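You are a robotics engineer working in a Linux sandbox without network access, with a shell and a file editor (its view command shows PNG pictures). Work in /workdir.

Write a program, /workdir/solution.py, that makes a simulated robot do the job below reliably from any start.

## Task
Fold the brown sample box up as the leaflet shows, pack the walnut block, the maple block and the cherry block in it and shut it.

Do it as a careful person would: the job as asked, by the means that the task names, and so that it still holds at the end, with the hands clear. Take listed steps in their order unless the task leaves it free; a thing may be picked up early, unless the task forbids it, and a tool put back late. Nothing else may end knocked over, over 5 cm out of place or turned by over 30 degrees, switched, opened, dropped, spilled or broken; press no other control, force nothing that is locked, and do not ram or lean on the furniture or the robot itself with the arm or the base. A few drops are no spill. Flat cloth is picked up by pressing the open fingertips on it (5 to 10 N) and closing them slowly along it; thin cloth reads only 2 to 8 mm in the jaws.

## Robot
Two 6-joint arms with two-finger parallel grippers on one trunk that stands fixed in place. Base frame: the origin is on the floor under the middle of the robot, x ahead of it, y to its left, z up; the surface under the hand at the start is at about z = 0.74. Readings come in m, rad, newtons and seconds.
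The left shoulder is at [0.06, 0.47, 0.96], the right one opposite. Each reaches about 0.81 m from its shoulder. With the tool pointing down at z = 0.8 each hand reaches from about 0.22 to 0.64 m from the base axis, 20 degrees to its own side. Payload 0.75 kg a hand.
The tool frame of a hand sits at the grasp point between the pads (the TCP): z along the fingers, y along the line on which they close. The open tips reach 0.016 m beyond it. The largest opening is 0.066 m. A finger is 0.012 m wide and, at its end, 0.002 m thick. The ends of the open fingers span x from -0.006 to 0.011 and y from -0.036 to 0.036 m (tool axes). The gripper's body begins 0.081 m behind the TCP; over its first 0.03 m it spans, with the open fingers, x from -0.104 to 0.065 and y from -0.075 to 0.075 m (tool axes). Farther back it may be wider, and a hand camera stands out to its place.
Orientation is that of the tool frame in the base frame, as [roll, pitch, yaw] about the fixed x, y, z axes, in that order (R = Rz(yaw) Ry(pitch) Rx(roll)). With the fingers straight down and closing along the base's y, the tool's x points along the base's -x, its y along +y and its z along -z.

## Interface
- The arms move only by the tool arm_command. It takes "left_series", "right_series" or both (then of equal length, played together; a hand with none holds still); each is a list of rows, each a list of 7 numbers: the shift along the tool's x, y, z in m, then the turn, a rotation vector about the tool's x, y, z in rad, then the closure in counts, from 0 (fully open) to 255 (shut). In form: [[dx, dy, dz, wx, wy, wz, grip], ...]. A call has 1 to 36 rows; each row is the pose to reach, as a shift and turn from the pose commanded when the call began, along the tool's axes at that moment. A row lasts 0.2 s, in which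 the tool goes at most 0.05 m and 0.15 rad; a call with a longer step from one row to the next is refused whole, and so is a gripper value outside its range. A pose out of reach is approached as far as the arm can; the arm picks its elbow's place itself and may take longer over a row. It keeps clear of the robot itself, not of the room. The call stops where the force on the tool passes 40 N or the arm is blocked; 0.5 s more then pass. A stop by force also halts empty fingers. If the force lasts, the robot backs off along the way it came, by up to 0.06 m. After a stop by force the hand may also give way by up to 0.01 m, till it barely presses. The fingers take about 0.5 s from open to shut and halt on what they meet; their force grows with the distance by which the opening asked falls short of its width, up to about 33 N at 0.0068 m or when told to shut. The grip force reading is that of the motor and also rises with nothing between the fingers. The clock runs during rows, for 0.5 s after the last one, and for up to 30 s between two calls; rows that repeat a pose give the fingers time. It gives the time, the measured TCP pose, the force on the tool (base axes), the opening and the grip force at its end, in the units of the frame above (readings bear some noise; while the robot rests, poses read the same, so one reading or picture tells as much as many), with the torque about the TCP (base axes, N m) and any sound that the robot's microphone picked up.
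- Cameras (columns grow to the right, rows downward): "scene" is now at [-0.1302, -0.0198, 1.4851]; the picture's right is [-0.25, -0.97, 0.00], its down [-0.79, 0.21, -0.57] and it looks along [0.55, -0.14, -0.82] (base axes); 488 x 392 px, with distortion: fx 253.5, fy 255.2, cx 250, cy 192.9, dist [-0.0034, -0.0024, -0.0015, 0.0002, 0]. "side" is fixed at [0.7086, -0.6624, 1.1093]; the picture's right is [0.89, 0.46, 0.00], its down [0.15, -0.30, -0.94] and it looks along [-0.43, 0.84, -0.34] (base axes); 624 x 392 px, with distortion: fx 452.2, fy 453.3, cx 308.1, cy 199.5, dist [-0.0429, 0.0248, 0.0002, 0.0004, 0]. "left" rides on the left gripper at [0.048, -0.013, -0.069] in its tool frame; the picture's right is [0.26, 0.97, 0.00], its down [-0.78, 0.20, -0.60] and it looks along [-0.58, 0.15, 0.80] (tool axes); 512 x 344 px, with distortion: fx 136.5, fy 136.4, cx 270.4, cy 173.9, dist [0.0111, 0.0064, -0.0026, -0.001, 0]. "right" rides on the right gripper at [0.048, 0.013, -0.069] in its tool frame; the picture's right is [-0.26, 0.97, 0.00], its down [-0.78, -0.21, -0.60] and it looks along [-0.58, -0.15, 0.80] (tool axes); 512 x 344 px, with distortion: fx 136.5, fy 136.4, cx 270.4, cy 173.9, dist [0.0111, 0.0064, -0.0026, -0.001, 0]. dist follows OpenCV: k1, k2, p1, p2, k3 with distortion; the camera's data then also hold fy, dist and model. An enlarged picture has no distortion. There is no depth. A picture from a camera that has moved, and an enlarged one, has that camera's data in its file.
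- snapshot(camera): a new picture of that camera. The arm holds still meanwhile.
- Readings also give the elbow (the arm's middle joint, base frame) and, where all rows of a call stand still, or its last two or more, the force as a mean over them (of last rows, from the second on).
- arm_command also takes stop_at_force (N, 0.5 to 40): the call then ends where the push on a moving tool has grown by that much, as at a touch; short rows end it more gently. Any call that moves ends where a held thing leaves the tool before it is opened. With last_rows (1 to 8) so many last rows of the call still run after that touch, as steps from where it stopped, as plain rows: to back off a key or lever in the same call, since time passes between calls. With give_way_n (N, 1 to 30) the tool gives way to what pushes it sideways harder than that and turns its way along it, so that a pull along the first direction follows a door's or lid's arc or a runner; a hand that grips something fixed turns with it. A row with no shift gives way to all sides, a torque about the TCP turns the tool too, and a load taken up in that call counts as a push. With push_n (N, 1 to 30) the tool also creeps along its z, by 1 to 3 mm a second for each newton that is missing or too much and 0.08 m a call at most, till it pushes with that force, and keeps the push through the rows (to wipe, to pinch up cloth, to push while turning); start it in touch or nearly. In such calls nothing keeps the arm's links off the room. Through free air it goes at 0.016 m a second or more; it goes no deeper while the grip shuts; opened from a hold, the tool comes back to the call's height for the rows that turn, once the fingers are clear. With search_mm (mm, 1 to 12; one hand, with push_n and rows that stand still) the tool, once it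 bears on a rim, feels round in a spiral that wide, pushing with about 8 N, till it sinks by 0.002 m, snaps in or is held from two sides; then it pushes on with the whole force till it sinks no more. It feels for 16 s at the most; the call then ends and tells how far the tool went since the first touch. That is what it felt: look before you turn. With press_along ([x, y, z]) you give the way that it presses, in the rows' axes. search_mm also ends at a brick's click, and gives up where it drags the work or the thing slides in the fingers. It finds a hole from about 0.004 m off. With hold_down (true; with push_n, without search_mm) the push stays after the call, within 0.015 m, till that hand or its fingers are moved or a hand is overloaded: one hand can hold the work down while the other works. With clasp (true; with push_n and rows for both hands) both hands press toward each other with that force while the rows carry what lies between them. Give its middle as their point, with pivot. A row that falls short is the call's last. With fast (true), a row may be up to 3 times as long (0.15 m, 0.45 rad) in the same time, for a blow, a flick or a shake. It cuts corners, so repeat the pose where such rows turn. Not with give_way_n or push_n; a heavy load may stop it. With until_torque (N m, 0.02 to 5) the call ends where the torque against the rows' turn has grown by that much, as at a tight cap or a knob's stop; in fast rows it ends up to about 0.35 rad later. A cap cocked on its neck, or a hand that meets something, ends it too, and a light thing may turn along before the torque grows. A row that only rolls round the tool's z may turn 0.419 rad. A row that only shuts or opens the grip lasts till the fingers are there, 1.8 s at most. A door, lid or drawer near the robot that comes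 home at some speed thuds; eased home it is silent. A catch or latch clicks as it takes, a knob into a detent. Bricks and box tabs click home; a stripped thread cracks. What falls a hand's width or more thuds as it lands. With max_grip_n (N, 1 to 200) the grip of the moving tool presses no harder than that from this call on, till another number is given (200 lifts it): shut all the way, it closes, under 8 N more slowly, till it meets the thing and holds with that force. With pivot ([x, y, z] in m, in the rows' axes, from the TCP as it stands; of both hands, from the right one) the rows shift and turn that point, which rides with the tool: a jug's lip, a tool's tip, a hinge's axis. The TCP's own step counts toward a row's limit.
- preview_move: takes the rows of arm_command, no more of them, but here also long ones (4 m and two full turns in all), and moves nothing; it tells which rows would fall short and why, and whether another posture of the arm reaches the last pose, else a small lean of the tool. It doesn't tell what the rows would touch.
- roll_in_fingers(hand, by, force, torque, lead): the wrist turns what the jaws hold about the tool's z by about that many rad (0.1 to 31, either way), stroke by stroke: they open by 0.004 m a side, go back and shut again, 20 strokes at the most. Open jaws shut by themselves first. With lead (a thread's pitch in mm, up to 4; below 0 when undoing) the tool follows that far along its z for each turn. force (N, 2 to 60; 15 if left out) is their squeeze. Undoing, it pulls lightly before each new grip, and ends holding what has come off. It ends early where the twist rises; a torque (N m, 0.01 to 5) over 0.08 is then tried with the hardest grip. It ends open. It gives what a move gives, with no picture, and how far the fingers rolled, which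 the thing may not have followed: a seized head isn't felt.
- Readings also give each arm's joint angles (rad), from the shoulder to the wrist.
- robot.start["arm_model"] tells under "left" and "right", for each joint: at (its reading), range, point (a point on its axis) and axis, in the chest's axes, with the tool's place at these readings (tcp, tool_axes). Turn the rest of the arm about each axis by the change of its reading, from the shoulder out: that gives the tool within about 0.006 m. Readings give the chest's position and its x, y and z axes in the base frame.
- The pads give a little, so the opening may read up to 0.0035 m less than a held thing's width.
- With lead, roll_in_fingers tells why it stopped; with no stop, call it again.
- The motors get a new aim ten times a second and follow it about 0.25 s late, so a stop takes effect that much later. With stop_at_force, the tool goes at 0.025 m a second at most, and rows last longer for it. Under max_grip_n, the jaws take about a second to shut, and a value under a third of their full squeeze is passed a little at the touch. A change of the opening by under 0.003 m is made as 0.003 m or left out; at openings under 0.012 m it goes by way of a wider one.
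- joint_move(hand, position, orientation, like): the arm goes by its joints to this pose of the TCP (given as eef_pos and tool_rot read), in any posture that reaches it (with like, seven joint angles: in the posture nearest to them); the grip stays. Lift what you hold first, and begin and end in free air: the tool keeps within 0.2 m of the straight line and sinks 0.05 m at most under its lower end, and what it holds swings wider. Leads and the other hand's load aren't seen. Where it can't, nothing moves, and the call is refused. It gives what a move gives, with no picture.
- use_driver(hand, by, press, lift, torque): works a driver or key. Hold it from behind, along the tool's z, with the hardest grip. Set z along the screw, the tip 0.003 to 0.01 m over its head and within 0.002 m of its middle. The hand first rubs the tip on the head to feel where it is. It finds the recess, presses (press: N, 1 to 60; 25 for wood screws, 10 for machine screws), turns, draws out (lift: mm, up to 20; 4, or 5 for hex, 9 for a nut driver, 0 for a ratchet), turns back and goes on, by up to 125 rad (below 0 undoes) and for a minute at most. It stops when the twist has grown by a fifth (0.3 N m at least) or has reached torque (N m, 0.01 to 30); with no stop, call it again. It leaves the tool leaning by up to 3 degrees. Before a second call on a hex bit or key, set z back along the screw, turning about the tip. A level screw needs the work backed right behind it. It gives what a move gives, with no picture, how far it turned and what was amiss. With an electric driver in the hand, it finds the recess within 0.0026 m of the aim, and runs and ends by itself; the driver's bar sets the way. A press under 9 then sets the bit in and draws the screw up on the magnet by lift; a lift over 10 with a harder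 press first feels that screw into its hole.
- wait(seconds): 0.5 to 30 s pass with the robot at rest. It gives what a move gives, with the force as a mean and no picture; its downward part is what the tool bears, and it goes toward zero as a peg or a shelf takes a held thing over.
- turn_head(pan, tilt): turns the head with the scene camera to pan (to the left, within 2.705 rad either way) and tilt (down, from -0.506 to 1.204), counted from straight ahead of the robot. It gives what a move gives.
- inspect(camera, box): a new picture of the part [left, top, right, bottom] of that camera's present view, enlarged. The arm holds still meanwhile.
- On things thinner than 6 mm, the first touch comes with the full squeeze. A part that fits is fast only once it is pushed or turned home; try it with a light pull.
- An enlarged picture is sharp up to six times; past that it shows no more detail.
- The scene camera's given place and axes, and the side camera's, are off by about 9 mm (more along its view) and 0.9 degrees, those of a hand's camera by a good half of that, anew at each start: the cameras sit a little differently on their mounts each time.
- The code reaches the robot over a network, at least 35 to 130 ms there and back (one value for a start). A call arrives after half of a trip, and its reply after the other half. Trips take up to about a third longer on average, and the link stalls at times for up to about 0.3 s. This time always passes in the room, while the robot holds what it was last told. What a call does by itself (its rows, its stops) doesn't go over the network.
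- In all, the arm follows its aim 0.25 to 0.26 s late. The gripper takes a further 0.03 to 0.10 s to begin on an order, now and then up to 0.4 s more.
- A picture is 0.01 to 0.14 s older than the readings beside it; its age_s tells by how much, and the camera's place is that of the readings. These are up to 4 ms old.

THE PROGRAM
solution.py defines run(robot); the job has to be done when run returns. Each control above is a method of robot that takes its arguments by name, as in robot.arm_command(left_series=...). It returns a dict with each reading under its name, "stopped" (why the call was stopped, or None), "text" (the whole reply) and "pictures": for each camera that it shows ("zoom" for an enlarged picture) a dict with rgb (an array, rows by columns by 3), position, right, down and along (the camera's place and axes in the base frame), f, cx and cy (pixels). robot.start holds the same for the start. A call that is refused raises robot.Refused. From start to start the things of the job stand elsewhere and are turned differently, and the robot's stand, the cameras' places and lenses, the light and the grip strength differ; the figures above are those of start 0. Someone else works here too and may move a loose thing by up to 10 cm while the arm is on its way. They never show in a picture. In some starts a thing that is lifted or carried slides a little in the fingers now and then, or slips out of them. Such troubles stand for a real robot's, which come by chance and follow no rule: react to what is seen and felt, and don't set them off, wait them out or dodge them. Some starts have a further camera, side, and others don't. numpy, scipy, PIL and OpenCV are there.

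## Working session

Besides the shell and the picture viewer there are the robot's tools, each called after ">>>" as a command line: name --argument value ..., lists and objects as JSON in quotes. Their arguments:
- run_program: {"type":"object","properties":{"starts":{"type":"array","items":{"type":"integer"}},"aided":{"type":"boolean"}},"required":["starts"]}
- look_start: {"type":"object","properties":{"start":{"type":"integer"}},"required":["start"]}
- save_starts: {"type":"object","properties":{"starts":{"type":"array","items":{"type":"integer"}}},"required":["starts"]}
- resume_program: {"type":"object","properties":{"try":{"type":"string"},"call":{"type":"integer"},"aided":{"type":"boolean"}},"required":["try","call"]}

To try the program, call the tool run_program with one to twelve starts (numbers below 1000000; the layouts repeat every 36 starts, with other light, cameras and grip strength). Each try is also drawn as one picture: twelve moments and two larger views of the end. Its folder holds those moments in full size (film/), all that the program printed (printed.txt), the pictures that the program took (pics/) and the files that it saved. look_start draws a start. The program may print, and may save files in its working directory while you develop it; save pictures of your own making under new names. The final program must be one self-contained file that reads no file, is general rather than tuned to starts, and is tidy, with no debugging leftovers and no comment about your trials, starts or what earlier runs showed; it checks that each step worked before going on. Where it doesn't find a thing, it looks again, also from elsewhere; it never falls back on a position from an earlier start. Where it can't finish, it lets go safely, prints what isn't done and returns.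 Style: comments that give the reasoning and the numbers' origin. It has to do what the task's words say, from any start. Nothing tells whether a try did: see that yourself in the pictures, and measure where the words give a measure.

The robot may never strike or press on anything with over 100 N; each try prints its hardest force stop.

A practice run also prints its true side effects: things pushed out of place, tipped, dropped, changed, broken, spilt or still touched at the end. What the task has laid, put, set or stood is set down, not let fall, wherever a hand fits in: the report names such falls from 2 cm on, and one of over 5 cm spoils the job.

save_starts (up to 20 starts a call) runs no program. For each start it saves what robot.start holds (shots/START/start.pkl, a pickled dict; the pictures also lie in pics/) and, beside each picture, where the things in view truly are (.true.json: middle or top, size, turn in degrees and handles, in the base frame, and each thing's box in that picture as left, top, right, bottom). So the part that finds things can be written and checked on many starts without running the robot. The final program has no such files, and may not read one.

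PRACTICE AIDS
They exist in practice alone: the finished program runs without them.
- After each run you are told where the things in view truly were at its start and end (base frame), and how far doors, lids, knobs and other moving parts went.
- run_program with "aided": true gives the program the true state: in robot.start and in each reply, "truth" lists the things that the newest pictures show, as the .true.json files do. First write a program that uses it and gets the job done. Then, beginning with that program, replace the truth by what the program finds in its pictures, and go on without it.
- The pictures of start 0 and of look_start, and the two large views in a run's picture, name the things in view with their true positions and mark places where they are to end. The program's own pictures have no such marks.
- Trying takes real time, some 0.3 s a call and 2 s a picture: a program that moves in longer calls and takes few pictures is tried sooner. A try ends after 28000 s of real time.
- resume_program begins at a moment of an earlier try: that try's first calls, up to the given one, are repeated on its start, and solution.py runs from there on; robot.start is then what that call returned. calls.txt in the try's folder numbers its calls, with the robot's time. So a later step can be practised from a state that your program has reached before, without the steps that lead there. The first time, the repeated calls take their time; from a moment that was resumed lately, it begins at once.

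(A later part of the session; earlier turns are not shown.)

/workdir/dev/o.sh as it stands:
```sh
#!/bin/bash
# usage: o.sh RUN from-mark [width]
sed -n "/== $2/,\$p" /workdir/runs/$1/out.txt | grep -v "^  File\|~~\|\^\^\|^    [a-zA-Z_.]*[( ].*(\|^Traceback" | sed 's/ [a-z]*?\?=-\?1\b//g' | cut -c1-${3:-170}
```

>>> run_program --starts '[0,1,2,4,5,7,9]' --aided true

```text
start 0: the program ran to its end; ended at 1194 s after 552 calls; force stops 0; side effects: none; picture: runs/045_start0/film.png
truly, at the start (base frame, m): brown sample box middle [0.28, 0.019, 0.741], turned -29.0 degrees; walnut block middle [0.555, 0.149, 0.749], turned -113.0 degrees; brown sample box inside top [0.28, 0.02, 0.743], turned -29.0 degrees; maple block middle [0.445, -0.095, 0.749], turned -111.0 degrees; cherry block middle [0.454, -0.217, 0.749], turned -141.0 degrees; brown sample box back wall middle [0.33, 0.11, 0.741], turned to -0.0 degrees (shut 90.0, open 0.0); brown sample box right back ear middle [0.421, 0.06, 0.741], turned to 0.0 degrees (shut 90.0, open 0.0); brown sample box lid middle [0.377, 0.197, 0.741], turned to 0.0 degrees (shut 90.0, open 0.0); brown sample box left back ear middle [0.238, 0.16, 0.741], turned to 0.0 degrees (shut 90.0, open 0.0); brown sample box right lid wing middle [0.461, 0.154, 0.741], turned to 0.0 degrees (shut 90.0, open 0.0); brown sample box right side middle [0.371, -0.031, 0.741], turned to 0.0 degrees (shut 90.0, open 0.0); brown sample box left lid wing middle [0.296, 0.245, 0.741], turned to 0.0 degrees (shut 90.0, open 0.0); brown sample box left side middle [0.188, 0.069, 0.741], turned to 0.0 degrees (shut 90.0, open 0.0); brown sample box right front ear middle [0.319, -0.125, 0.741], turned to -0.0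 degrees (shut 90.0, open 0.0); brown sample box lid flap middle [0.423, 0.28, 0.741], turned to 0.0 degrees (shut 90.0, open 0.0); brown sample box front wall middle [0.229, -0.072, 0.741], turned to -0.0 degrees (shut 90.0, open 0.0)
truly, at the end (base frame, m): brown sample box middle [0.391, 0.016, 0.741], turned 2.0 degrees; walnut block middle [0.434, 0.02, 0.752], turned 91.0 degrees; brown sample box inside top [0.391, 0.018, 0.743], turned 2.0 degrees; maple block middle [0.345, 0.017, 0.752], turned -89.0 degrees; cherry block middle [0.39, 0.019, 0.752], turned -88.0 degrees; brown sample box left back ear middle [0.333, 0.092, 0.764], turned to 89.6 degrees (shut 90.0, open 0.0); brown sample box back wall middle [0.388, 0.099, 0.764], turned to 87.3 degrees (shut 90.0, open 0.0); brown sample box wall top middle [0.394, -0.062, 0.787], turned to 89.7 degrees (shut 90.0, open 0.0); brown sample box left front ear middle [0.341, -0.064, 0.764], turned to 89.6 degrees (shut 90.0, open 0.0); brown sample box right back ear middle [0.444, 0.096, 0.763], turned to 90.0 degrees (shut 90.0, open 0.0); brown sample box front wall middle [0.394, -0.066, 0.764], turned to 89.4 degrees (shut 90.0, open 0.0); brown sample box inner wall middle [0.394, -0.059, 0.764], turned to 89.4 degrees (shut 90.0, open 0.0); brown sample box lid flap middle [0.394, -0.054, 0.767], turned to 86.5 degrees (shut 90.0, open 0.0); brown sample box right front ear middle [0.447, -0.06, 0.763], turned to 89.6 degrees (shut 90.0, open 0.0)
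truly, parts that move: brown sample box back wall turns from 90 (shut) to 0 (open) degrees: -0 at the start, -1.8 to 90.6 on the way, 87.3 at the end; brown sample box right back ear turns from 90 (shut) to 0 (open) degrees: 0 at the start, -27.6 to 161.1 on the way, 90 at the end; brown sample box lid turns from 90 (shut) to 0 (open) degrees: 0 at the start, -2.5 to 93.1 on the way, 93.1 at the end; brown sample box left back ear turns from 90 (shut) to 0 (open) degrees: 0 at the start, -47.3 to 164 on the way, 89.6 at the end; brown sample box right lid wing turns from 90 (shut) to 0 (open) degrees: 0 at the start, 0 to 172 on the way, 101.1 at the end; brown sample box right side turns from 90 (shut) to 0 (open) degrees: 0 at the start, 0 to 145.9 on the way, 91.5 at the end; brown sample box left lid wing turns from 90 (shut) to 0 (open) degrees: 0 at the start, 0 to 172 on the way, 103 at the end; brown sample box left side turns from 90 (shut) to 0 (open) degrees: 0 at the start, 0 to 151.2 on the way, 90 at the end
real s 1288 calls 552

start 1: the program ran to its end; ended at 1294 s after 593 calls; force stops 0; side effects: none; picture: runs/045_start1/film.png
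truly, at the start (base frame, m): brown sample box middle [0.334, -0.082, 0.741], turned 2.0 degrees; walnut block middle [0.494, 0.182, 0.749], turned 78.0 degrees; brown sample box inside top [0.334, -0.081, 0.743], turned 2.0 degrees; maple block middle [0.54, -0.078, 0.749], turned 50.0 degrees; cherry block middle [0.526, -0.229, 0.749], turned 152.0 degrees; brown sample box back wall middle [0.33, 0.022, 0.741], turned to -0.0 degrees (shut 90.0, open 0.0); brown sample box lid middle [0.327, 0.121, 0.741], turned to 0.0 degrees (shut 90.0, open 0.0); brown sample box right back ear middle [0.434, 0.025, 0.741], turned to 0.0 degrees (shut 90.0, open 0.0); brown sample box right lid wing middle [0.421, 0.127, 0.741], turned to 0.0 degrees (shut 90.0, open 0.0); brown sample box left lid wing middle [0.233, 0.121, 0.741], turned to 0.0 degrees (shut 90.0, open 0.0); brown sample box left back ear middle [0.226, 0.018, 0.741], turned to 0.0 degrees (shut 90.0, open 0.0); brown sample box lid flap middle [0.324, 0.215, 0.741], turned to 0.0 degrees (shut 90.0, open 0.0); brown sample box right side middle [0.438, -0.079, 0.741], turned to 0.0 degrees (shut 90.0, open 0.0); brown sample box left side middle [0.23, -0.086, 0.741], turned to 0.0 degrees (shut 90.0, open 0.0); brown sample box front wall middle [0.337, -0.187, 0.741], turned to -0.0 degrees (shut 90.0, open 0.0); brown sample box wall top middle [0.338, -0.212, 0.741], turned to -0.0 degrees (shut 90.0, open 0.0)
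truly, at the end (base frame, m): brown sample box middle [0.383, -0.039, 0.741], turned 0.0 degrees; walnut block middle [0.431, -0.035, 0.752], turned -90.0 degrees; brown sample box inside top [0.383, -0.037, 0.743], turned 0.0 degrees; maple block middle [0.336, -0.037, 0.752], turned -90.0 degrees; cherry block middle [0.383, -0.036, 0.752], turned -90.0 degrees; brown sample box lid flap middle [0.384, 0.052, 0.935], turned to 55.9 degrees (shut 90.0, open 0.0); brown sample box wall top middle [0.383, -0.118, 0.787], turned to 90.0 degrees (shut 90.0, open 0.0); brown sample box lid middle [0.384, 0.071, 0.85], turned to 47.9 degrees (shut 90.0, open 0.0); brown sample box left front ear middle [0.33, -0.117, 0.763], turned to 89.6 degrees (shut 90.0, open 0.0); brown sample box left lid wing middle [0.311, 0.055, 0.852], turned to 103.0 degrees (shut 90.0, open 0.0); brown sample box front wall middle [0.383, -0.121, 0.764], turned to 89.4 degrees (shut 90.0, open 0.0); brown sample box inner wall middle [0.383, -0.114, 0.764], turned to 89.1 degrees (shut 90.0, open 0.0); brown sample box right front ear middle [0.435, -0.118, 0.763], turned to 89.6 degrees (shut 90.0, open 0.0); brown sample box right lid wing middle [0.458, 0.054, 0.852], turned to 101.2 degrees (shut 90.0, open 0.0); brown sample box back wall middle [0.384, 0.059, 0.757], turned to 44.6 degrees (shut 90.0, open 0.0); brown sample box left side middle [0.302, -0.039, 0.764], turned to 91.7 degrees (shut 90.0, open 0.0)
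truly, parts that move: brown sample box back wall turns from 90 (shut) to 0 (open) degrees: -0 at the start, -1.3 to 90.7 on the way, 44.6 at the end; brown sample box lid turns from 90 (shut) to 0 (open) degrees: 0 at the start, -1 to 86.1 on the way, 47.9 at the end; brown sample box right back ear turns from 90 (shut) to 0 (open) degrees: 0 at the start, -42.3 to 162.7 on the way, 90 at the end; brown sample box right lid wing turns from 90 (shut) to 0 (open) degrees: 0 at the start, 0 to 172 on the way, 101.2 at the end; brown sample box left lid wing turns from 90 (shut) to 0 (open) degrees: 0 at the start, 0 to 172 on the way, 103 at the end; brown sample box left back ear turns from 90 (shut) to 0 (open) degrees: 0 at the start, -53.7 to 165.7 on the way, 92.6 at the end; brown sample box lid flap turns from 90 (shut) to 0 (open) degrees: 0 at the start, 0 to 132.2 on the way, 55.9 at the end; brown sample box right side turns from 90 (shut) to 0 (open) degrees: 0 at the start, 0 to 150.2 on the way, 91.7 at the end
real s 1375 calls 593

start 2: the program ran to its end; ended at 740 s after 502 calls; force stops 0; side effects: none; picture: runs/045_start2/film.png
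truly, at the start (base frame, m): brown sample box middle [0.291, 0.064, 0.741], turned -10.0 degrees; walnut block middle [0.483, 0.154, 0.749], turned 69.0 degrees; brown sample box inside top [0.291, 0.066, 0.743], turned -10.0 degrees; maple block middle [0.591, 0.263, 0.749], turned -83.0 degrees; cherry block middle [0.485, -0.045, 0.749], turned 130.0 degrees; brown sample box front wall middle [0.272, -0.039, 0.741], turned to -0.0 degrees (shut 90.0, open 0.0); brown sample box wall top middle [0.268, -0.064, 0.741], turned to -0.0 degrees (shut 90.0, open 0.0); brown sample box inner wall middle [0.263, -0.089, 0.741], turned to 0.0 degrees (shut 90.0, open 0.0); brown sample box right front ear middle [0.374, -0.06, 0.741], turned to -0.0 degrees (shut 90.0, open 0.0); brown sample box left front ear middle [0.17, -0.022, 0.741], turned to -0.0 degrees (shut 90.0, open 0.0); brown sample box right lid wing middle [0.421, 0.25, 0.741], turned to 0.0 degrees (shut 90.0, open 0.0); brown sample box right side middle [0.394, 0.045, 0.741], turned to 0.0 degrees (shut 90.0, open 0.0); brown sample box lid flap middle [0.344, 0.357, 0.741], turned to 0.0 degrees (shut 90.0, open 0.0); brown sample box lid middle [0.327, 0.264, 0.741], turned to 0.0 degrees (shut 90.0, open 0.0); brown sample box left side middle [0.189, 0.083, 0.741], turned to 0.0 degrees (shut 90.0, open 0.0); brown sample box right back ear middle [0.412, 0.148, 0.741], turned to 0.0 degrees (shut 90.0, open 0.0)
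truly, at the end (base frame, m): brown sample box middle [0.283, 0.064, 0.742], turned -9.0 degrees; walnut block middle [0.448, 0.216, 0.749], turned 69.0 degrees; brown sample box inside top [0.283, 0.066, 0.743], turned -9.0 degrees; maple block middle [0.591, 0.263, 0.749], turned -83.0 degrees; cherry block middle [0.485, -0.045, 0.749], turned 130.0 degrees; brown sample box lid flap middle [0.332, 0.358, 0.742], turned to -0.0 degrees (shut 90.0, open 0.0); brown sample box lid middle [0.317, 0.264, 0.742], turned to 0.0 degrees (shut 90.0, open 0.0); brown sample box left lid wing middle [0.224, 0.283, 0.741], turned to 0.0 degrees (shut 90.0, open 0.0); brown sample box right lid wing middle [0.41, 0.252, 0.742], turned to -0.0 degrees (shut 90.0, open 0.0); brown sample box back wall middle [0.3, 0.167, 0.742], turned to -0.0 degrees (shut 90.0, open 0.0); brown sample box left back ear middle [0.198, 0.183, 0.742], turned to 0.0 degrees (shut 90.0, open 0.0); brown sample box right back ear middle [0.403, 0.149, 0.742], turned to -0.0 degrees (shut 90.0, open 0.0); brown sample box inner wall middle [0.257, -0.09, 0.742], turned to -0.0 degrees (shut 90.0, open 0.0); brown sample box wall top middle [0.262, -0.064, 0.742], turned to -0.0 degrees (shut 90.0, open 0.0); brown sample box right front ear middle [0.368, -0.059, 0.742], turned to 0.0 degrees (shut 90.0, open 0.0); brown sample box left side middle [0.18, 0.081, 0.742], turned to 0.0 degrees (shut 90.0, open 0.0)
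truly, parts that move: brown sample box front wall turns from 90 (shut) to 0 (open) degrees: -0 at the start, -0 to -0 on the way, -0 at the end; brown sample box wall top turns from 90 (shut) to 0 (open) degrees: -0 at the start, -0 to -0 on the way, -0 at the end; brown sample box inner wall turns from 90 (shut) to 0 (open) degrees: 0 at the start, 0 to 0 on the way, -0 at the end; brown sample box right front ear turns from 90 (shut) to 0 (open) degrees: -0 at the start, -0 to -0 on the way, 0 at the end; brown sample box left front ear turns from 90 (shut) to 0 (open) degrees: -0 at the start, -0 to -0 on the way, 0 at the end; brown sample box right lid wing turns from 90 (shut) to 0 (open) degrees: 0 at the start, 0 to 0 on the way, -0 at the end; brown sample box right side turns from 90 (shut) to 0 (open) degrees: 0 at the start, 0 to 0 on the way, -0 at the end; brown sample box lid flap turns from 90 (shut) to 0 (open) degrees: 0 at the start, 0 to 0 on the way, -0 at the end
real s 708 calls 502

start 4: the program ran to its end; ended at 1167 s after 542 calls; force stops 0; side effects: none; picture: runs/045_start4/film.png
truly, at the start (base frame, m): brown sample box middle [0.264, -0.061, 0.741], turned -15.0 degrees; walnut block middle [0.512, 0.217, 0.749], turned 42.0 degrees; brown sample box inside top [0.264, -0.059, 0.743], turned -15.0 degrees; maple block middle [0.496, 0.022, 0.749], turned 152.0 degrees; cherry block middle [0.481, -0.134, 0.749], turned 167.0 degrees; brown sample box right side middle [0.364, -0.088, 0.741], turned to 0.0 degrees (shut 90.0, open 0.0); brown sample box right front ear middle [0.336, -0.191, 0.741], turned to -0.0 degrees (shut 90.0, open 0.0); brown sample box lid middle [0.318, 0.135, 0.741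], turned to 0.0 degrees (shut 90.0, open 0.0); brown sample box front wall middle [0.236, -0.161, 0.741], turned to -0.0 degrees (shut 90.0, open 0.0); brown sample box right lid wing middle [0.409, 0.113, 0.741], turned to 0.0 degrees (shut 90.0, open 0.0); brown sample box back wall middle [0.291, 0.04, 0.741], turned to -0.0 degrees (shut 90.0, open 0.0); brown sample box wall top middle [0.229, -0.186, 0.741], turned to -0.0 degrees (shut 90.0, open 0.0); brown sample box right back ear middle [0.391, 0.012, 0.741], turned to 0.0 degrees (shut 90.0, open 0.0); brown sample box lid flap middle [0.343, 0.226, 0.741], turned to 0.0 degrees (shut 90.0, open 0.0); brown sample box inner wall middle [0.222, -0.211, 0.741], turned to 0.0 degrees (shut 90.0, open 0.0); brown sample box left lid wing middle [0.227, 0.163, 0.741], turned to 0.0 degrees (shut 90.0, open 0.0)
truly, at the end (base frame, m): brown sample box middle [0.384, 0.004, 0.741], turned 0.0 degrees; walnut block middle [0.432, 0.004, 0.752], turned -90.0 degrees; brown sample box inside top [0.384, 0.006, 0.743], turned 0.0 degrees; maple block middle [0.336, 0.004, 0.752], turned -90.0 degrees; cherry block middle [0.383, 0.005, 0.752], turned 89.0 degrees; brown sample box left back ear middle [0.329, 0.083, 0.764], turned to 89.4 degrees (shut 90.0, open 0.0); brown sample box back wall middle [0.385, 0.086, 0.764], turned to 87.3 degrees (shut 90.0, open 0.0); brown sample box wall top middle [0.384, -0.075, 0.787], turned to 86.9 degrees (shut 90.0, open 0.0); brown sample box right back ear middle [0.44, 0.082, 0.764], turned to 89.4 degrees (shut 90.0, open 0.0); brown sample box left front ear middle [0.331, -0.074, 0.764], turned to 89.6 degrees (shut 90.0, open 0.0); brown sample box front wall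 middle [0.384, -0.078, 0.764], turned to 89.4 degrees (shut 90.0, open 0.0); brown sample box inner wall middle [0.384, -0.071, 0.765], turned to 92.1 degrees (shut 90.0, open 0.0); brown sample box lid flap middle [0.384, -0.066, 0.767], turned to 86.5 degrees (shut 90.0, open 0.0); brown sample box right front ear middle [0.436, -0.075, 0.764], turned to 89.6 degrees (shut 90.0, open 0.0); brown sample box lid middle [0.384, 0.011, 0.786], turned to 93.1 degrees (shut 90.0, open 0.0)
truly, parts that move: brown sample box right side turns from 90 (shut) to 0 (open) degrees: 0 at the start, 0 to 144.2 on the way, 90.9 at the end; brown sample box right front ear turns from 90 (shut) to 0 (open) degrees: -0 at the start, -23 to 162.5 on the way, 89.6 at the end; brown sample box lid turns from 90 (shut) to 0 (open) degrees: 0 at the start, -2.8 to 93.1 on the way, 93.1 at the end; brown sample box front wall turns from 90 (shut) to 0 (open) degrees: -0 at the start, -0 to 90.7 on the way, 89.4 at the end; brown sample box right lid wing turns from 90 (shut) to 0 (open) degrees: 0 at the start, 0 to 172 on the way, 101.1 at the end; brown sample box back wall turns from 90 (shut) to 0 (open) degrees: -0 at the start, -1.5 to 90.6 on the way, 87.3 at the end; brown sample box wall top turns from 90 (shut) to 0 (open) degrees: -0 at the start, -0 to 98 on the way, 86.9 at the end; brown sample box right back ear turns from 90 (shut) to 0 (open) degrees: 0 at the start, -23 to 160 on the way, 89.4 at the end
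real s 1281 calls 542

start 5: the program ran to its end; ended at 1271 s after 622 calls; force stops 0; side effects: none; picture: runs/045_start5/film.png
truly, at the start (base frame, m): brown sample box middle [0.329, 0.026, 0.741], turned 23.0 degrees; walnut block middle [0.564, 0.159, 0.749], turned -75.0 degrees; brown sample box inside top [0.328, 0.028, 0.743], turned 23.0 degrees; maple block middle [0.552, 0.032, 0.749], turned -17.0 degrees; cherry block middle [0.608, -0.079, 0.749], turned -91.0 degrees; brown sample box left front ear middle [0.276, -0.113, 0.741], turned to -0.0 degrees (shut 90.0, open 0.0); brown sample box inner wall middle [0.391, -0.117, 0.741], turned to 0.0 degrees (shut 90.0, open 0.0); brown sample box wall top middle [0.381, -0.093, 0.741], turned to -0.0 degrees (shut 90.0, open 0.0); brown sample box front wall middle [0.371, -0.069, 0.741], turned to -0.0 degrees (shut 90.0, open 0.0); brown sample box left side middle [0.234, -0.015, 0.741], turned to 0.0 degrees (shut 90.0, open 0.0); brown sample box right front ear middle [0.467, -0.03, 0.741], turned to -0.0 degrees (shut 90.0, open 0.0); brown sample box back wall middle [0.288, 0.122, 0.741], turned to -0.0 degrees (shut 90.0, open 0.0); brown sample box left back ear middle [0.193, 0.08, 0.741], turned to 0.0 degrees (shut 90.0, open 0.0); brown sample box lid middle [0.248, 0.213, 0.741], turned to -0.0 degrees (shut 90.0, open 0.0); brown sample box left lid wing middle [0.161, 0.178, 0.741], turned to 0.0 degrees (shut 90.0, open 0.0); brown sample box right side middle [0.425, 0.068, 0.741], turned to 0.0 degrees (shut 90.0, open 0.0)
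truly, at the end (base frame, m): brown sample box middle [0.383, 0.03, 0.741], turned -2.0 degrees; walnut block middle [0.427, 0.028, 0.752], turned 89.0 degrees; brown sample box inside top [0.383, 0.032, 0.743], turned -2.0 degrees; maple block middle [0.329, 0.058, 0.752], turned 82.0 degrees; cherry block middle [0.38, 0.032, 0.752], turned -92.0 degrees; brown sample box lid flap middle [0.391, 0.247, 0.895], turned to 67.7 degrees (shut 90.0, open 0.0); brown sample box left lid wing middle [0.316, 0.193, 0.839], turned to 103.0 degrees (shut 90.0, open 0.0); brown sample box lid middle [0.39, 0.2, 0.825], turned to 5.0 degrees (shut 90.0, open 0.0); brown sample box right lid wing middle [0.463, 0.188, 0.839], turned to 101.3 degrees (shut 90.0, open 0.0); brown sample box back wall middle [0.387, 0.129, 0.756], turned to 40.0 degrees (shut 90.0, open 0.0); brown sample box left back ear middle [0.33, 0.112, 0.764], turned to 85.9 degrees (shut 90.0, open 0.0); brown sample box right back ear middle [0.442, 0.105, 0.763], turned to 92.9 degrees (shut 90.0, open 0.0); brown sample box wall top middle [0.38, -0.048, 0.787], turned to 87.2 degrees (shut 90.0, open 0.0); brown sample box front wall middle [0.38, -0.052, 0.764], turned to 89.4 degrees (shut 90.0, open 0.0); brown sample box left front ear middle [0.327, -0.046, 0.764], turned to 89.6 degrees (shut 90.0, open 0.0); brown sample box inner wall middle [0.38, -0.045, 0.765], turned to 91.9 degrees (shut 90.0, open 0.0)
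truly, parts that move: brown sample box left front ear turns from 90 (shut) to 0 (open) degrees: -0 at the start, -36.5 to 164.9 on the way, 89.6 at the end; brown sample box inner wall turns from 90 (shut) to 0 (open) degrees: 0 at the start, 0 to 109.3 on the way, 91.9 at the end; brown sample box wall top turns from 90 (shut) to 0 (open) degrees: -0 at the start, -0 to 97.7 on the way, 87.2 at the end; brown sample box front wall turns from 90 (shut) to 0 (open) degrees: -0 at the start, -0 to 90.6 on the way, 89.4 at the end; brown sample box left side turns from 90 (shut) to 0 (open) degrees: 0 at the start, 0 to 148.4 on the way, 90 at the end; brown sample box right front ear turns from 90 (shut) to 0 (open) degrees: -0 at the start, -22.3 to 160.5 on the way, 89.6 at the end; brown sample box back wall turns from 90 (shut) to 0 (open) degrees: -0 at the start, -1.8 to 41.8 on the way, 40 at the end; brown sample box left back ear turns from 90 (shut) to 0 (open) degrees: 0 at the start, -36.5 to 164 on the way, 85.9 at the end
real s 1331 calls 622

start 7: the program ran to its end; ended at 676 s after 485 calls; force stops 0; side effects: none; picture: runs/045_start7/film.png
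truly, at the start (base frame, m): brown sample box middle [0.33, 0.088, 0.741], turned 9.0 degrees; walnut block middle [0.491, 0.333, 0.749], turned -2.0 degrees; brown sample box inside top [0.329, 0.09, 0.743], turned 9.0 degrees; maple block middle [0.527, 0.207, 0.749], turned -79.0 degrees; cherry block middle [0.539, 0.007, 0.749], turned -150.0 degrees; brown sample box left front ear middle [0.244, -0.034, 0.741], turned to -0.0 degrees (shut 90.0, open 0.0); brown sample box front wall middle [0.346, -0.015, 0.741], turned to -0.0 degrees (shut 90.0, open 0.0); brown sample box wall top middle [0.35, -0.04, 0.741], turned to -0.0 degrees (shut 90.0, open 0.0); brown sample box inner wall middle [0.355, -0.065, 0.741], turned to 0.0 degrees (shut 90.0, open 0.0); brown sample box left side middle [0.227, 0.072, 0.741], turned to 0.0 degrees (shut 90.0, open 0.0); brown sample box right front ear middle [0.449, -0.001, 0.741], turned to -0.0 degrees (shut 90.0, open 0.0); brown sample box right lid wing middle [0.39, 0.307, 0.741], turned to 0.0 degrees (shut 90.0, open 0.0); brown sample box lid middle [0.297, 0.289, 0.741], turned to 0.0 degrees (shut 90.0, open 0.0); brown sample box right side middle [0.433, 0.105, 0.741], turned to 0.0 degrees (shut 90.0, open 0.0); brown sample box lid flap middle [0.282, 0.382, 0.741], turned to 0.0 degrees (shut 90.0, open 0.0); brown sample box left back ear middle [0.211, 0.174, 0.741], turned to 0.0 degrees (shut 90.0, open 0.0)
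truly, at the end (base frame, m): brown sample box middle [0.33, 0.088, 0.741], turned 9.0 degrees; walnut block middle [0.502, 0.346, 0.749], turned 3.0 degrees; brown sample box inside top [0.329, 0.09, 0.743], turned 9.0 degrees; maple block middle [0.527, 0.207, 0.749], turned -79.0 degrees; cherry block middle [0.397, -0.341, 0.749], turned 179.0 degrees; brown sample box lid flap middle [0.282, 0.382, 0.741], turned to 0.0 degrees (shut 90.0, open 0.0); brown sample box lid middle [0.297, 0.289, 0.741], turned to 0.0 degrees (shut 90.0, open 0.0); brown sample box right lid wing middle [0.39, 0.307, 0.741], turned to 0.0 degrees (shut 90.0, open 0.0); brown sample box left lid wing middle [0.204, 0.277, 0.741], turned to 0.0 degrees (shut 90.0, open 0.0); brown sample box back wall middle [0.313, 0.191, 0.741], turned to -0.0 degrees (shut 90.0, open 0.0); brown sample box right back ear middle [0.416, 0.207, 0.741], turned to 0.0 degrees (shut 90.0, open 0.0); brown sample box left back ear middle [0.211, 0.174, 0.741], turned to 0.0 degrees (shut 90.0, open 0.0); brown sample box right side middle [0.433, 0.105, 0.741], turned to 0.0 degrees (shut 90.0, open 0.0); brown sample box inner wall middle [0.355, -0.065, 0.741], turned to 0.0 degrees (shut 90.0, open 0.0); brown sample box left side middle [0.227, 0.072, 0.741], turned to 0.0 degrees (shut 90.0, open 0.0)
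truly, parts that move: brown sample box left front ear turns from 90 (shut) to 0 (open) degrees: -0 at the start, -0 to -0 on the way, -0 at the end; brown sample box front wall turns from 90 (shut) to 0 (open) degrees: -0 at the start, -0 to -0 on the way, -0 at the end; brown sample box wall top turns from 90 (shut) to 0 (open) degrees: -0 at the start, -0 to -0 on the way, -0 at the end; brown sample box inner wall turns from 90 (shut) to 0 (open) degrees: 0 at the start, 0 to 0 on the way, 0 at the end; brown sample box left side turns from 90 (shut) to 0 (open) degrees: 0 at the start, 0 to 0 on the way, 0 at the end; brown sample box right front ear turns from 90 (shut) to 0 (open) degrees: -0 at the start, -0 to -0 on the way, -0 at the end; brown sample box right lid wing turns from 90 (shut) to 0 (open) degrees: 0 at the start, 0 to 0 on the way, 0 at the end; brown sample box lid turns from 90 (shut) to 0 (open) degrees: 0 at the start, 0 to 0 on the way, 0 at the end
real s 665 calls 485

start 9: the program ran to its end; ended at 841 s after 505 calls; force stops 0; side effects: none; picture: runs/045_start9/film.png
truly, at the start (base frame, m): brown sample box middle [0.314, 0.177, 0.741], turned 17.0 degrees; walnut block middle [0.529, 0.312, 0.749], turned 109.0 degrees; brown sample box inside top [0.314, 0.178, 0.743], turned 17.0 degrees; maple block middle [0.514, 0.168, 0.749], turned -90.0 degrees; cherry block middle [0.512, -0.017, 0.749], turned 89.0 degrees; brown sample box right back ear middle [0.384, 0.306, 0.741], turned to 0.0 degrees (shut 90.0, open 0.0); brown sample box right lid wing middle [0.345, 0.401, 0.741], turned to 0.0 degrees (shut 90.0, open 0.0); brown sample box back wall middle [0.284, 0.276, 0.741], turned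 to -0.0 degrees (shut 90.0, open 0.0); brown sample box inner wall middle [0.359, 0.028, 0.741], turned to 0.0 degrees (shut 90.0, open 0.0); brown sample box wall top middle [0.352, 0.052, 0.741], turned to -0.0 degrees (shut 90.0, open 0.0); brown sample box lid middle [0.256, 0.371, 0.741], turned to 0.0 degrees (shut 90.0, open 0.0); brown sample box right side middle [0.414, 0.207, 0.741], turned to 0.0 degrees (shut 90.0, open 0.0); brown sample box front wall middle [0.344, 0.077, 0.741], turned to -0.0 degrees (shut 90.0, open 0.0); brown sample box left front ear middle [0.245, 0.044, 0.741], turned to -0.0 degrees (shut 90.0, open 0.0); brown sample box right front ear middle [0.444, 0.104, 0.741], turned to -0.0 degrees (shut 90.0, open 0.0); brown sample box lid flap middle [0.228, 0.462, 0.741], turned to 0.0 degrees (shut 90.0, open 0.0)
truly, at the end (base frame, m): brown sample box middle [0.314, 0.177, 0.741], turned 17.0 degrees; walnut block middle [0.535, 0.35, 0.749], turned 107.0 degrees; brown sample box inside top [0.314, 0.178, 0.743], turned 17.0 degrees; maple block middle [0.528, 0.271, 0.749], turned -39.0 degrees; cherry block middle [0.394, -0.342, 0.749], turned 0.0 degrees; brown sample box right lid wing middle [0.345, 0.401, 0.741], turned to 0.0 degrees (shut 90.0, open 0.0); brown sample box lid middle [0.256, 0.371, 0.741], turned to 0.0 degrees (shut 90.0, open 0.0); brown sample box lid flap middle [0.228, 0.462, 0.741], turned to 0.0 degrees (shut 90.0, open 0.0); brown sample box right back ear middle [0.384, 0.306, 0.741], turned to 0.0 degrees (shut 90.0, open 0.0); brown sample box back wall middle [0.284, 0.276, 0.741], turned to -0.0 degrees (shut 90.0, open 0.0); brown sample box left lid wing middle [0.164, 0.347, 0.741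], turned to 0.0 degrees (shut 90.0, open 0.0); brown sample box left back ear middle [0.185, 0.246, 0.741], turned to 0.0 degrees (shut 90.0, open 0.0); brown sample box right side middle [0.414, 0.207, 0.741], turned to 0.0 degrees (shut 90.0, open 0.0); brown sample box left side middle [0.214, 0.147, 0.741], turned to 0.0 degrees (shut 90.0, open 0.0); brown sample box right front ear middle [0.444, 0.104, 0.741], turned to -0.0 degrees (shut 90.0, open 0.0); brown sample box front wall middle [0.344, 0.077, 0.741], turned to -0.0 degrees (shut 90.0, open 0.0)
truly, parts that move: brown sample box right back ear turns from 90 (shut) to 0 (open) degrees: 0 at the start, 0 to 0 on the way, 0 at the end; brown sample box right lid wing turns from 90 (shut) to 0 (open) degrees: 0 at the start, 0 to 0 on the way, 0 at the end; brown sample box back wall turns from 90 (shut) to 0 (open) degrees: -0 at the start, -0 to -0 on the way, -0 at the end; brown sample box inner wall turns from 90 (shut) to 0 (open) degrees: 0 at the start, 0 to 0 on the way, 0 at the end; brown sample box wall top turns from 90 (shut) to 0 (open) degrees: -0 at the start, -0 to -0 on the way, -0 at the end; brown sample box lid turns from 90 (shut) to 0 (open) degrees: 0 at the start, 0 to 0 on the way, 0 at the end; brown sample box right side turns from 90 (shut) to 0 (open) degrees: 0 at the start, 0 to 0 on the way, 0 at the end; brown sample box front wall turns from 90 (shut) to 0 (open) degrees: -0 at the start, -0 to -0 on the way, -0 at the end
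real s 815 calls 505
```

```bash
cd /workdir; for s in 2 7 9; do echo "#### $s"; head -40 runs/045_start$s/out.txt | cut -c1-200; done
```

```text
#### 2
== begin
G [ -0.209   0.408   0.      0.      0.    -10.692]
head [-5.105 -6.557 15.594 17.755  4.155 -7.965] leaflet [ 0.629 -0.248  0.74 ] edge -0.525
MARK begin 42 t 61
== clear_table
    blocks 47 w 0.483 0.150 68 e(0 1 0 -1) m 0.592 0.258 -83 e(-1 -1 0 0) c 0.484 -0.050 -50 e(0 0 0 0)
      hover 49 w l e(1 1 0 -0) 
    look 56 carry NOT FOUND moved 0 err 0.0 -0.3 0.4  cpu 0.4
setback: the box is no longer where it was
    blocks 70 w 0.484 0.153 68 e(-0 1 0 -0) m 0.592 0.258 -83 e(-1 -1 0 0) c 0.484 -0.050 -51 e(0 0 0 0)
      hover 72 w l e(0 1 0 -0) 
    look 79 carry NOT FOUND moved 0 err -0.0 -0.4 0.4  cpu 0.3
setback: the box is no longer where it was
    blocks 93 w 0.483 0.157 68 e(0 2 0 -1) m 0.592 0.258 -83 e(-1 -1 0 0) c 0.484 -0.050 -51 e(0 0 0 0)
      hover 95 w l e(0 2 0 -0) 
    look 102 carry NOT FOUND moved 0 err 0.0 -0.3 0.4  cpu 0.4
setback: the box is no longer where it was
    blocks 116 w 0.479 0.160 68 e(0 1 0 -0) m 0.592 0.258 -83 e(-1 -1 0 0) c 0.484 -0.050 -51 e(0 0 0 0)
      hover 118 w l e(0 1 0 -0) 
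    look 125 carry NOT FOUND moved 0 err 0.0 -0.3 0.4  cpu 0.3
setback: the box is no longer where it was
    blocks 139 w 0.479 0.163 68 e(-0 1 0 -0) m 0.593 0.258 -83 e(-2 -1 0 0) c 0.484 -0.050 -51 e(0 0 0 0)
      hover 141 w l e(-0 2 0 -0) 
    look 148 carry NOT FOUND moved 0 err 0.0 -0.4 0.5  cpu 0.3
setback: the box is no longer where it was
    blocks 162 w 0.477 0.165 68 e(0 2 0 -0) m 0.592 0.258 -83 e(-1 -1 0 0) c 0.484 -0.050 -50 e(0 0 0 0)
      hover 164 w l e(1 1 0 -0) 
    look 171 carry NOT FOUND moved 0 err -0.0 -0.4 0.4  cpu 0.3
setback: the box is no longer where it was
    blocks 185 w 0.477 0.168 68 e(0 1 0 0) m 0.593 0.258 -84 e(-1 -1 0 -0) c 0.484 -0.050 -50 e(0 0 0 0)
      hover 187 w l e(0 1 0 0) 
    look 194 carry NOT FOUND moved 0 err -0.0 -0.3 0.4  cpu 0.3
setback: the box is no longer where it was
    blocks 208 w 0.474 0.172 68 e(-1 1 0 0) m 0.593 0.258 -83 e(-1 -1 0 0) c 0.484 -0.050 -51 e(0 0 0 0)
      hover 210 w l e(0 1 0 0) 
    look 217 carry NOT FOUND moved 0 err 0.0 -0.4 0.4  cpu 0.3
setback: the box is no longer where it was
    blocks 231 w 0.473 0.175 68 e(0 1 0 0) m 0.593 0.258 -83 e(-1 -1 0 0) c 0.484 -0.050 -50 e(0 0 0 0)
      hover 233 w l e(0 1 0 0) 
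    look 240 carry NOT FOUND moved 0 err -0.0 -0.4 0.2  cpu 0.3
#### 7
== begin
G [ 4.325 -1.659  0.     0.     0.     6.793]
head [ 4.62  -7.37  19.497 -1.77   5.586  4.279] leaflet [ 0.623 -0.054  0.74 ] edge -0.465
MARK begin 42 t 62
== clear_table
    blocks 47 w 0.492 0.331 -1 e(-1 -3 0 1) m 0.530 0.207 -79 e(2 -0 0 0) c 0.541 0.009 30 e(2 -1 0 0)
      hover 49 c r e(-2 -2 0 0) 
    blocks 65 w 0.492 0.331 -1 e(-1 -3 0 1) m 0.530 0.207 -79 e(2 -0 0 0) c 0.401 -0.339 -1 e(2 -1 0 -0)
      hover 67 w l e(2 -1 0 0) 
    look 74 carry NOT FOUND moved 0 err 0.4 -0.3 -0.0  cpu 0.4
setback: the box is no longer where it was
    blocks 88 w 0.494 0.333 -1 e(-1 -3 0 1) m 0.530 0.207 -79 e(2 -0 0 -0) c 0.402 -0.339 -1 e(2 -1 0 -0)
      hover 90 w l e(1 -1 0 1) 
    look 97 carry NOT FOUND moved 0 err 0.5 -0.3 -0.0  cpu 0.4
setback: the box is no longer where it was
    blocks 111 w 0.495 0.335 -0 e(-1 -3 0 0) m 0.530 0.207 -79 e(2 -0 0 -0) c 0.401 -0.339 -1 e(2 -1 0 -0)
      hover 113 w l e(1 -1 0 -0) 
    look 120 carry NOT FOUND moved 0 err 0.5 -0.2 -0.0  cpu 0.4
setback: the box is no longer where it was
    blocks 134 w 0.497 0.337 -0 e(-0 -3 0 0) m 0.530 0.207 -79 e(2 -0 0 0) c 0.402 -0.339 -1 e(2 -1 0 -0)
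      hover 136 w l e(2 -1 0 -0) 
    look 143 carry NOT FOUND moved 0 err 0.5 -0.3 -0.0  cpu 0.3
setback: the box is no longer where it was
    blocks 157 w 0.497 0.339 -1 e(-1 -2 0 0) m 0.530 0.207 -79 e(2 -0 0 -0) c 0.402 -0.339 -1 e(2 -1 0 -0)
      hover 159 w l e(1 -1 0 -0) 
    look 166 carry NOT FOUND moved 0 err 0.4 -0.2 -0.0  cpu 0.4
setback: the box is no longer where it was
    blocks 180 w 0.500 0.341 -0 e(-0 -3 0 0) m 0.530 0.207 -79 e(2 -0 0 -0) c 0.402 -0.339 -1 e(2 -1 0 -0)
      hover 182 w l e(1 -2 0 -0) 
    look 189 carry NOT FOUND moved 0 err 0.4 -0.3 -0.0  cpu 0.4
setback: the box is no longer where it was
    blocks 203 w 0.497 0.343 -1 e(-1 -2 0 0) m 0.530 0.207 -79 e(2 -0 0 -0) c 0.402 -0.339 -1 e(2 -1 0 -0)
      hover 205 w l e(2 -1 0 -1) 
    look 212 carry NOT FOUND moved 0 err 0.5 -0.3 -0.0  cpu 0.4
setback: the box is no longer where it was
    blocks 226 w 0.497 0.343 -0 e(-1 -3 0 0) m 0.530 0.207 -79 e(2 -0 0 -0) c 0.402 -0.339 -1 e(2 -1 0 -0)
      hover 228 w l e(2 -1 0 -0) 
    look 235 carry NOT FOUND moved 0 err 0.5 -0.3 -0.0  cpu 0.3
setback: the box is no longer where it was
    blocks 249 w 0.499 0.346 -1 e(-0 -2 0 -0) m 0.530 0.207 -79 e(2 -0 0 0) c 0.402 -0.339 -1 e(2 -1 0 -0)
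#### 9
== begin
G [ 5.035 -1.501  0.     0.     0.     3.729]
head [ -1.232 -12.531  -8.429  -5.179  12.711   0.759] leaflet [ 0.608 -0.05   0.74 ] edge -0.415
MARK begin 42 t 61
== clear_table
    blocks 47 w 0.531 0.312 -70 e(0 2 0 1) m 0.518 0.170 -90 e(-1 -1 0 0) c 0.515 -0.015 -90 e(1 2 0 0)
      hover 49 c r e(1 -0 0 0) 
setback: the cherry block is not in the fingers
    blocks 60 w 0.531 0.312 -70 e(0 2 0 1) m 0.518 0.170 -90 e(-1 -1 0 0) c 0.470 -0.050 -82 e(1 1 0 -0)
      hover 62 c r e(2 -1 0 0) 
    blocks 78 w 0.531 0.312 -70 e(0 2 0 1) m 0.518 0.170 -90 e(-1 -1 0 0) c 0.400 -0.339 0 e(-0 3 0 -0)
      hover 80 w l e(-3 -1 0 0) 
    look 88 carry NOT FOUND moved 0 err 0.3 -0.7 0.1  cpu 0.3
setback: the box is no longer where it was
    blocks 102 w 0.530 0.314 -70 e(1 1 0 0) m 0.522 0.199 -82 e(-0 -1 0 0) c 0.400 -0.340 0 e(-0 2 0 -0)
      hover 104 w l e(-2 -1 0 0) 
    look 112 carry NOT FOUND moved 0 err 0.3 -0.6 0.1  cpu 0.3
setback: the box is no longer where it was
    blocks 126 w 0.533 0.314 -70 e(1 2 0 1) m 0.522 0.212 -77 e(0 -1 0 1) c 0.400 -0.340 0 e(-0 2 0 -0)
      hover 128 w l e(-2 -1 0 -1) 
    look 136 carry NOT FOUND moved 0 err 0.3 -0.6 0.1  cpu 0.3
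setback: the box is no longer where it was
    blocks 150 w 0.534 0.314 -71 e(0 2 0 1) m 0.522 0.215 -76 e(-0 -1 0 1) c 0.400 -0.340 0 e(-0 2 0 -0)
      hover 152 w l e(-2 -1 0 0) 
    look 160 carry NOT FOUND moved 0 err 0.3 -0.6 0.1  cpu 0.2
setback: the box is no longer where it was
    blocks 174 w 0.533 0.315 -72 e(0 2 0 -0) m 0.522 0.217 -75 e(-0 -1 0 1) c 0.400 -0.339 0 e(-0 3 0 -0)
      hover 176 w l e(-2 -1 0 -1) 
    look 184 carry NOT FOUND moved 0 err 0.3 -0.7 0.1  cpu 0.3
setback: the box is no longer where it was
    blocks 198 w 0.531 0.317 -72 e(0 2 0 -0) m 0.522 0.218 -73 e(0 -1 0 1) c 0.400 -0.340 0 e(-0 2 0 -0)
      hover 200 w l e(-2 -1 0 -1) 
    look 208 carry NOT FOUND moved 0 err 0.3 -0.6 0.1  cpu 0.2
setback: the box is no longer where it was
    blocks 222 w 0.532 0.320 -72 e(0 2 0 1) m 0.522 0.223 -72 e(0 -1 0 0) c 0.400 -0.340 -0 e(-0 2 0 -0)
      hover 224 w l e(-2 -1 0 0) 
    look 232 carry NOT FOUND moved 0 err 0.3 -0.7 0.1  cpu 0.3
setback: the box is no longer where it was
    blocks 246 w 0.530 0.321 -72 e(0 2 0 1) m 0.521 0.224 -71 e(-0 -1 0 1) c 0.400 -0.340 -0 e(-0 2 0 -0)
      hover 248 w l e(-2 -1 0 -0) 
```

```bash
cd /workdir && echo "#### 1"; dev/o.sh 045_start1 wings 220; echo "#### 5"; dev/o.sh 045_start5 back_wall 220 | head -70
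```

```text
#### 1
== wings
    look 307 settle  moved 4 err 0.7 0.7 0.2  cpu 0.4
    look 319 until  moved 1 err 1.0 0.0 0.1 nW=11/8 cpu 0.7
    look 331 until  moved 2 err 1.0 -0.0 0.1 fW=7/8 cpu 0.6
    look 346 until  moved 15 err 0.8 -0.3 0.1 nW=42/41 cpu 1.1
    look 355 settle  moved 4 err 1.0 -0.1 -0.1  cpu 0.3
    look 370 until  moved 6 err 0.8 -0.1 0.3 nW=102/103 cpu 0.8
    look 385 until  moved 8 err 0.8 0.2 0.1 fW=103/101 cpu 0.7
MARK wings 385 t 850
== flap
    look 394 settle  moved 4 err 1.3 0.5 -0.4  cpu 0.4
    look 406 until  moved 2 err 0.5 0.0 -0.4 flap=7/9 cpu 0.6
    look 420 until  moved 7 err 0.4 0.1 0.2 flap=68/67 cpu 0.8
MARK flap 420 t 925
== back_wall
    look 429 settle  moved 7 err 0.9 0.2 0.0  cpu 0.4
    look 442 until  moved 1 err 0.5 0.2 -0.0 bw=12/15 lid=2/-1 cpu 1.4
    look 453 until  moved 3 err 0.7 -0.3 0.4 bw=43/42 lid=5/6 cpu 1.4
MARK back_wall 453 t 1004
== pack
MARK pack 512 t 1085
== shut
  ! 524 shut ['stopped in row 4 (right hand): the held thing left the tool; the commanded pose is now the measured one']
    look 532 shut  moved 9 err 0.8 2.0 0.1 bw=65/50 lid=32/50 flap=3/56 cpu 1.9
    look 534 approach  moved 2 err 0.6 3.7 -0.3 lid=34/50 flap=3/56 cpu 0.4
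    look 536 hold_front  moved 1 err 0.6 4.8 -0.1 bw=64/50 cpu 0.3
setback: the right hand cannot go straight to [ 0.392 -0.053  0.908]
    look 547 shut  moved 18 err 1.4 27.7 -0.2 bw=85/45 lid=8/48 flap=66/56 cpu 1.7
    look 549 approach  moved 9 err 1.1 19.3 -0.5 fw=81/89 bw=82/45 lid=8/48 flap=65/56 cpu 0.9
setback: the box is no longer where it was
    look 553 settle  moved 3 err 1.3 18.1 0.2 fw=77/89 bw=80/45 lid=10/48 flap=64/56 cpu 0.5
    look 555 approach NOT FOUND moved 0 err 1.3 18.1 0.2 fw=77/89 bw=80/45 lid=10/48 flap=64/56 cpu 0.5
setback: the box is no longer where it was
    look 563 settle  moved 4 err 1.0 14.7 0.6 fw=74/89 bw=78/45 lid=12/48 flap=63/56 cpu 0.7
    look 565 approach NOT FOUND moved 0 err 1.0 14.7 0.6 fw=74/89 bw=78/45 lid=12/48 flap=63/56 cpu 0.5
setback: the box is no longer where it was
    look 573 settle  moved 1 err 1.0 13.4 0.7 fw=73/89 bw=76/45 lid=14/48 flap=63/56 fW=109/101 cpu 0.6
    look 575 approach NOT FOUND moved 0 err 1.0 13.4 0.7 fw=73/89 bw=76/45 lid=14/48 flap=63/56 cpu 0.3
setback: the box is no longer where it was
    look 583 settle  moved 1 err 0.6 13.1 0.8 fw=73/89 bw=75/45 lid=15/48 fW=109/101 cpu 0.4
    look 585 approach NOT FOUND moved 0 err 0.6 13.1 0.8 fw=73/89 bw=75/45 lid=15/48 cpu 0.6
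setback: the box is no longer where it was
    look 593 settle  moved 1 err 0.7 13.4 0.7 fw=72/89 bw=74/45 lid=17/48 fW=109/101 cpu 0.4
    self.settle(0.015, 0.025)
<run_path>.Trouble: the box could not be brought to the work place
MARK end 593 t 1294
#### 5
== back_wall
    look 476 settle  moved 2 err -0.1 0.3 -0.1 wt=96/87 cpu 0.3
    look 489 until  moved 3 err 0.1 0.4 -0.5 wt=97/87 bw=13/15/-1 cpu 1.2
    look 500 until  moved 3 err 0.1 0.4 0.1 wt=97/87 bw=45/42 lid=3/6 cpu 1.2
MARK back_wall 500 t 1107
== pack
setback: the walnut block is not in the fingers
    look 550 pack  moved 8 err -0.6 0.7 0.0 wt=97/87 cpu 0.5
    look 579 pack  moved 10 err 0.3 -2.3 1.8 wt=97/87 nbe=94/86 cpu 0.6
setback: the maple block is no longer where it was
setback: the maple block is no longer where it was
setback: the maple block is no longer where it was
<run_path>.Trouble: the maple block cannot be found
MARK end 622 t 1271
```

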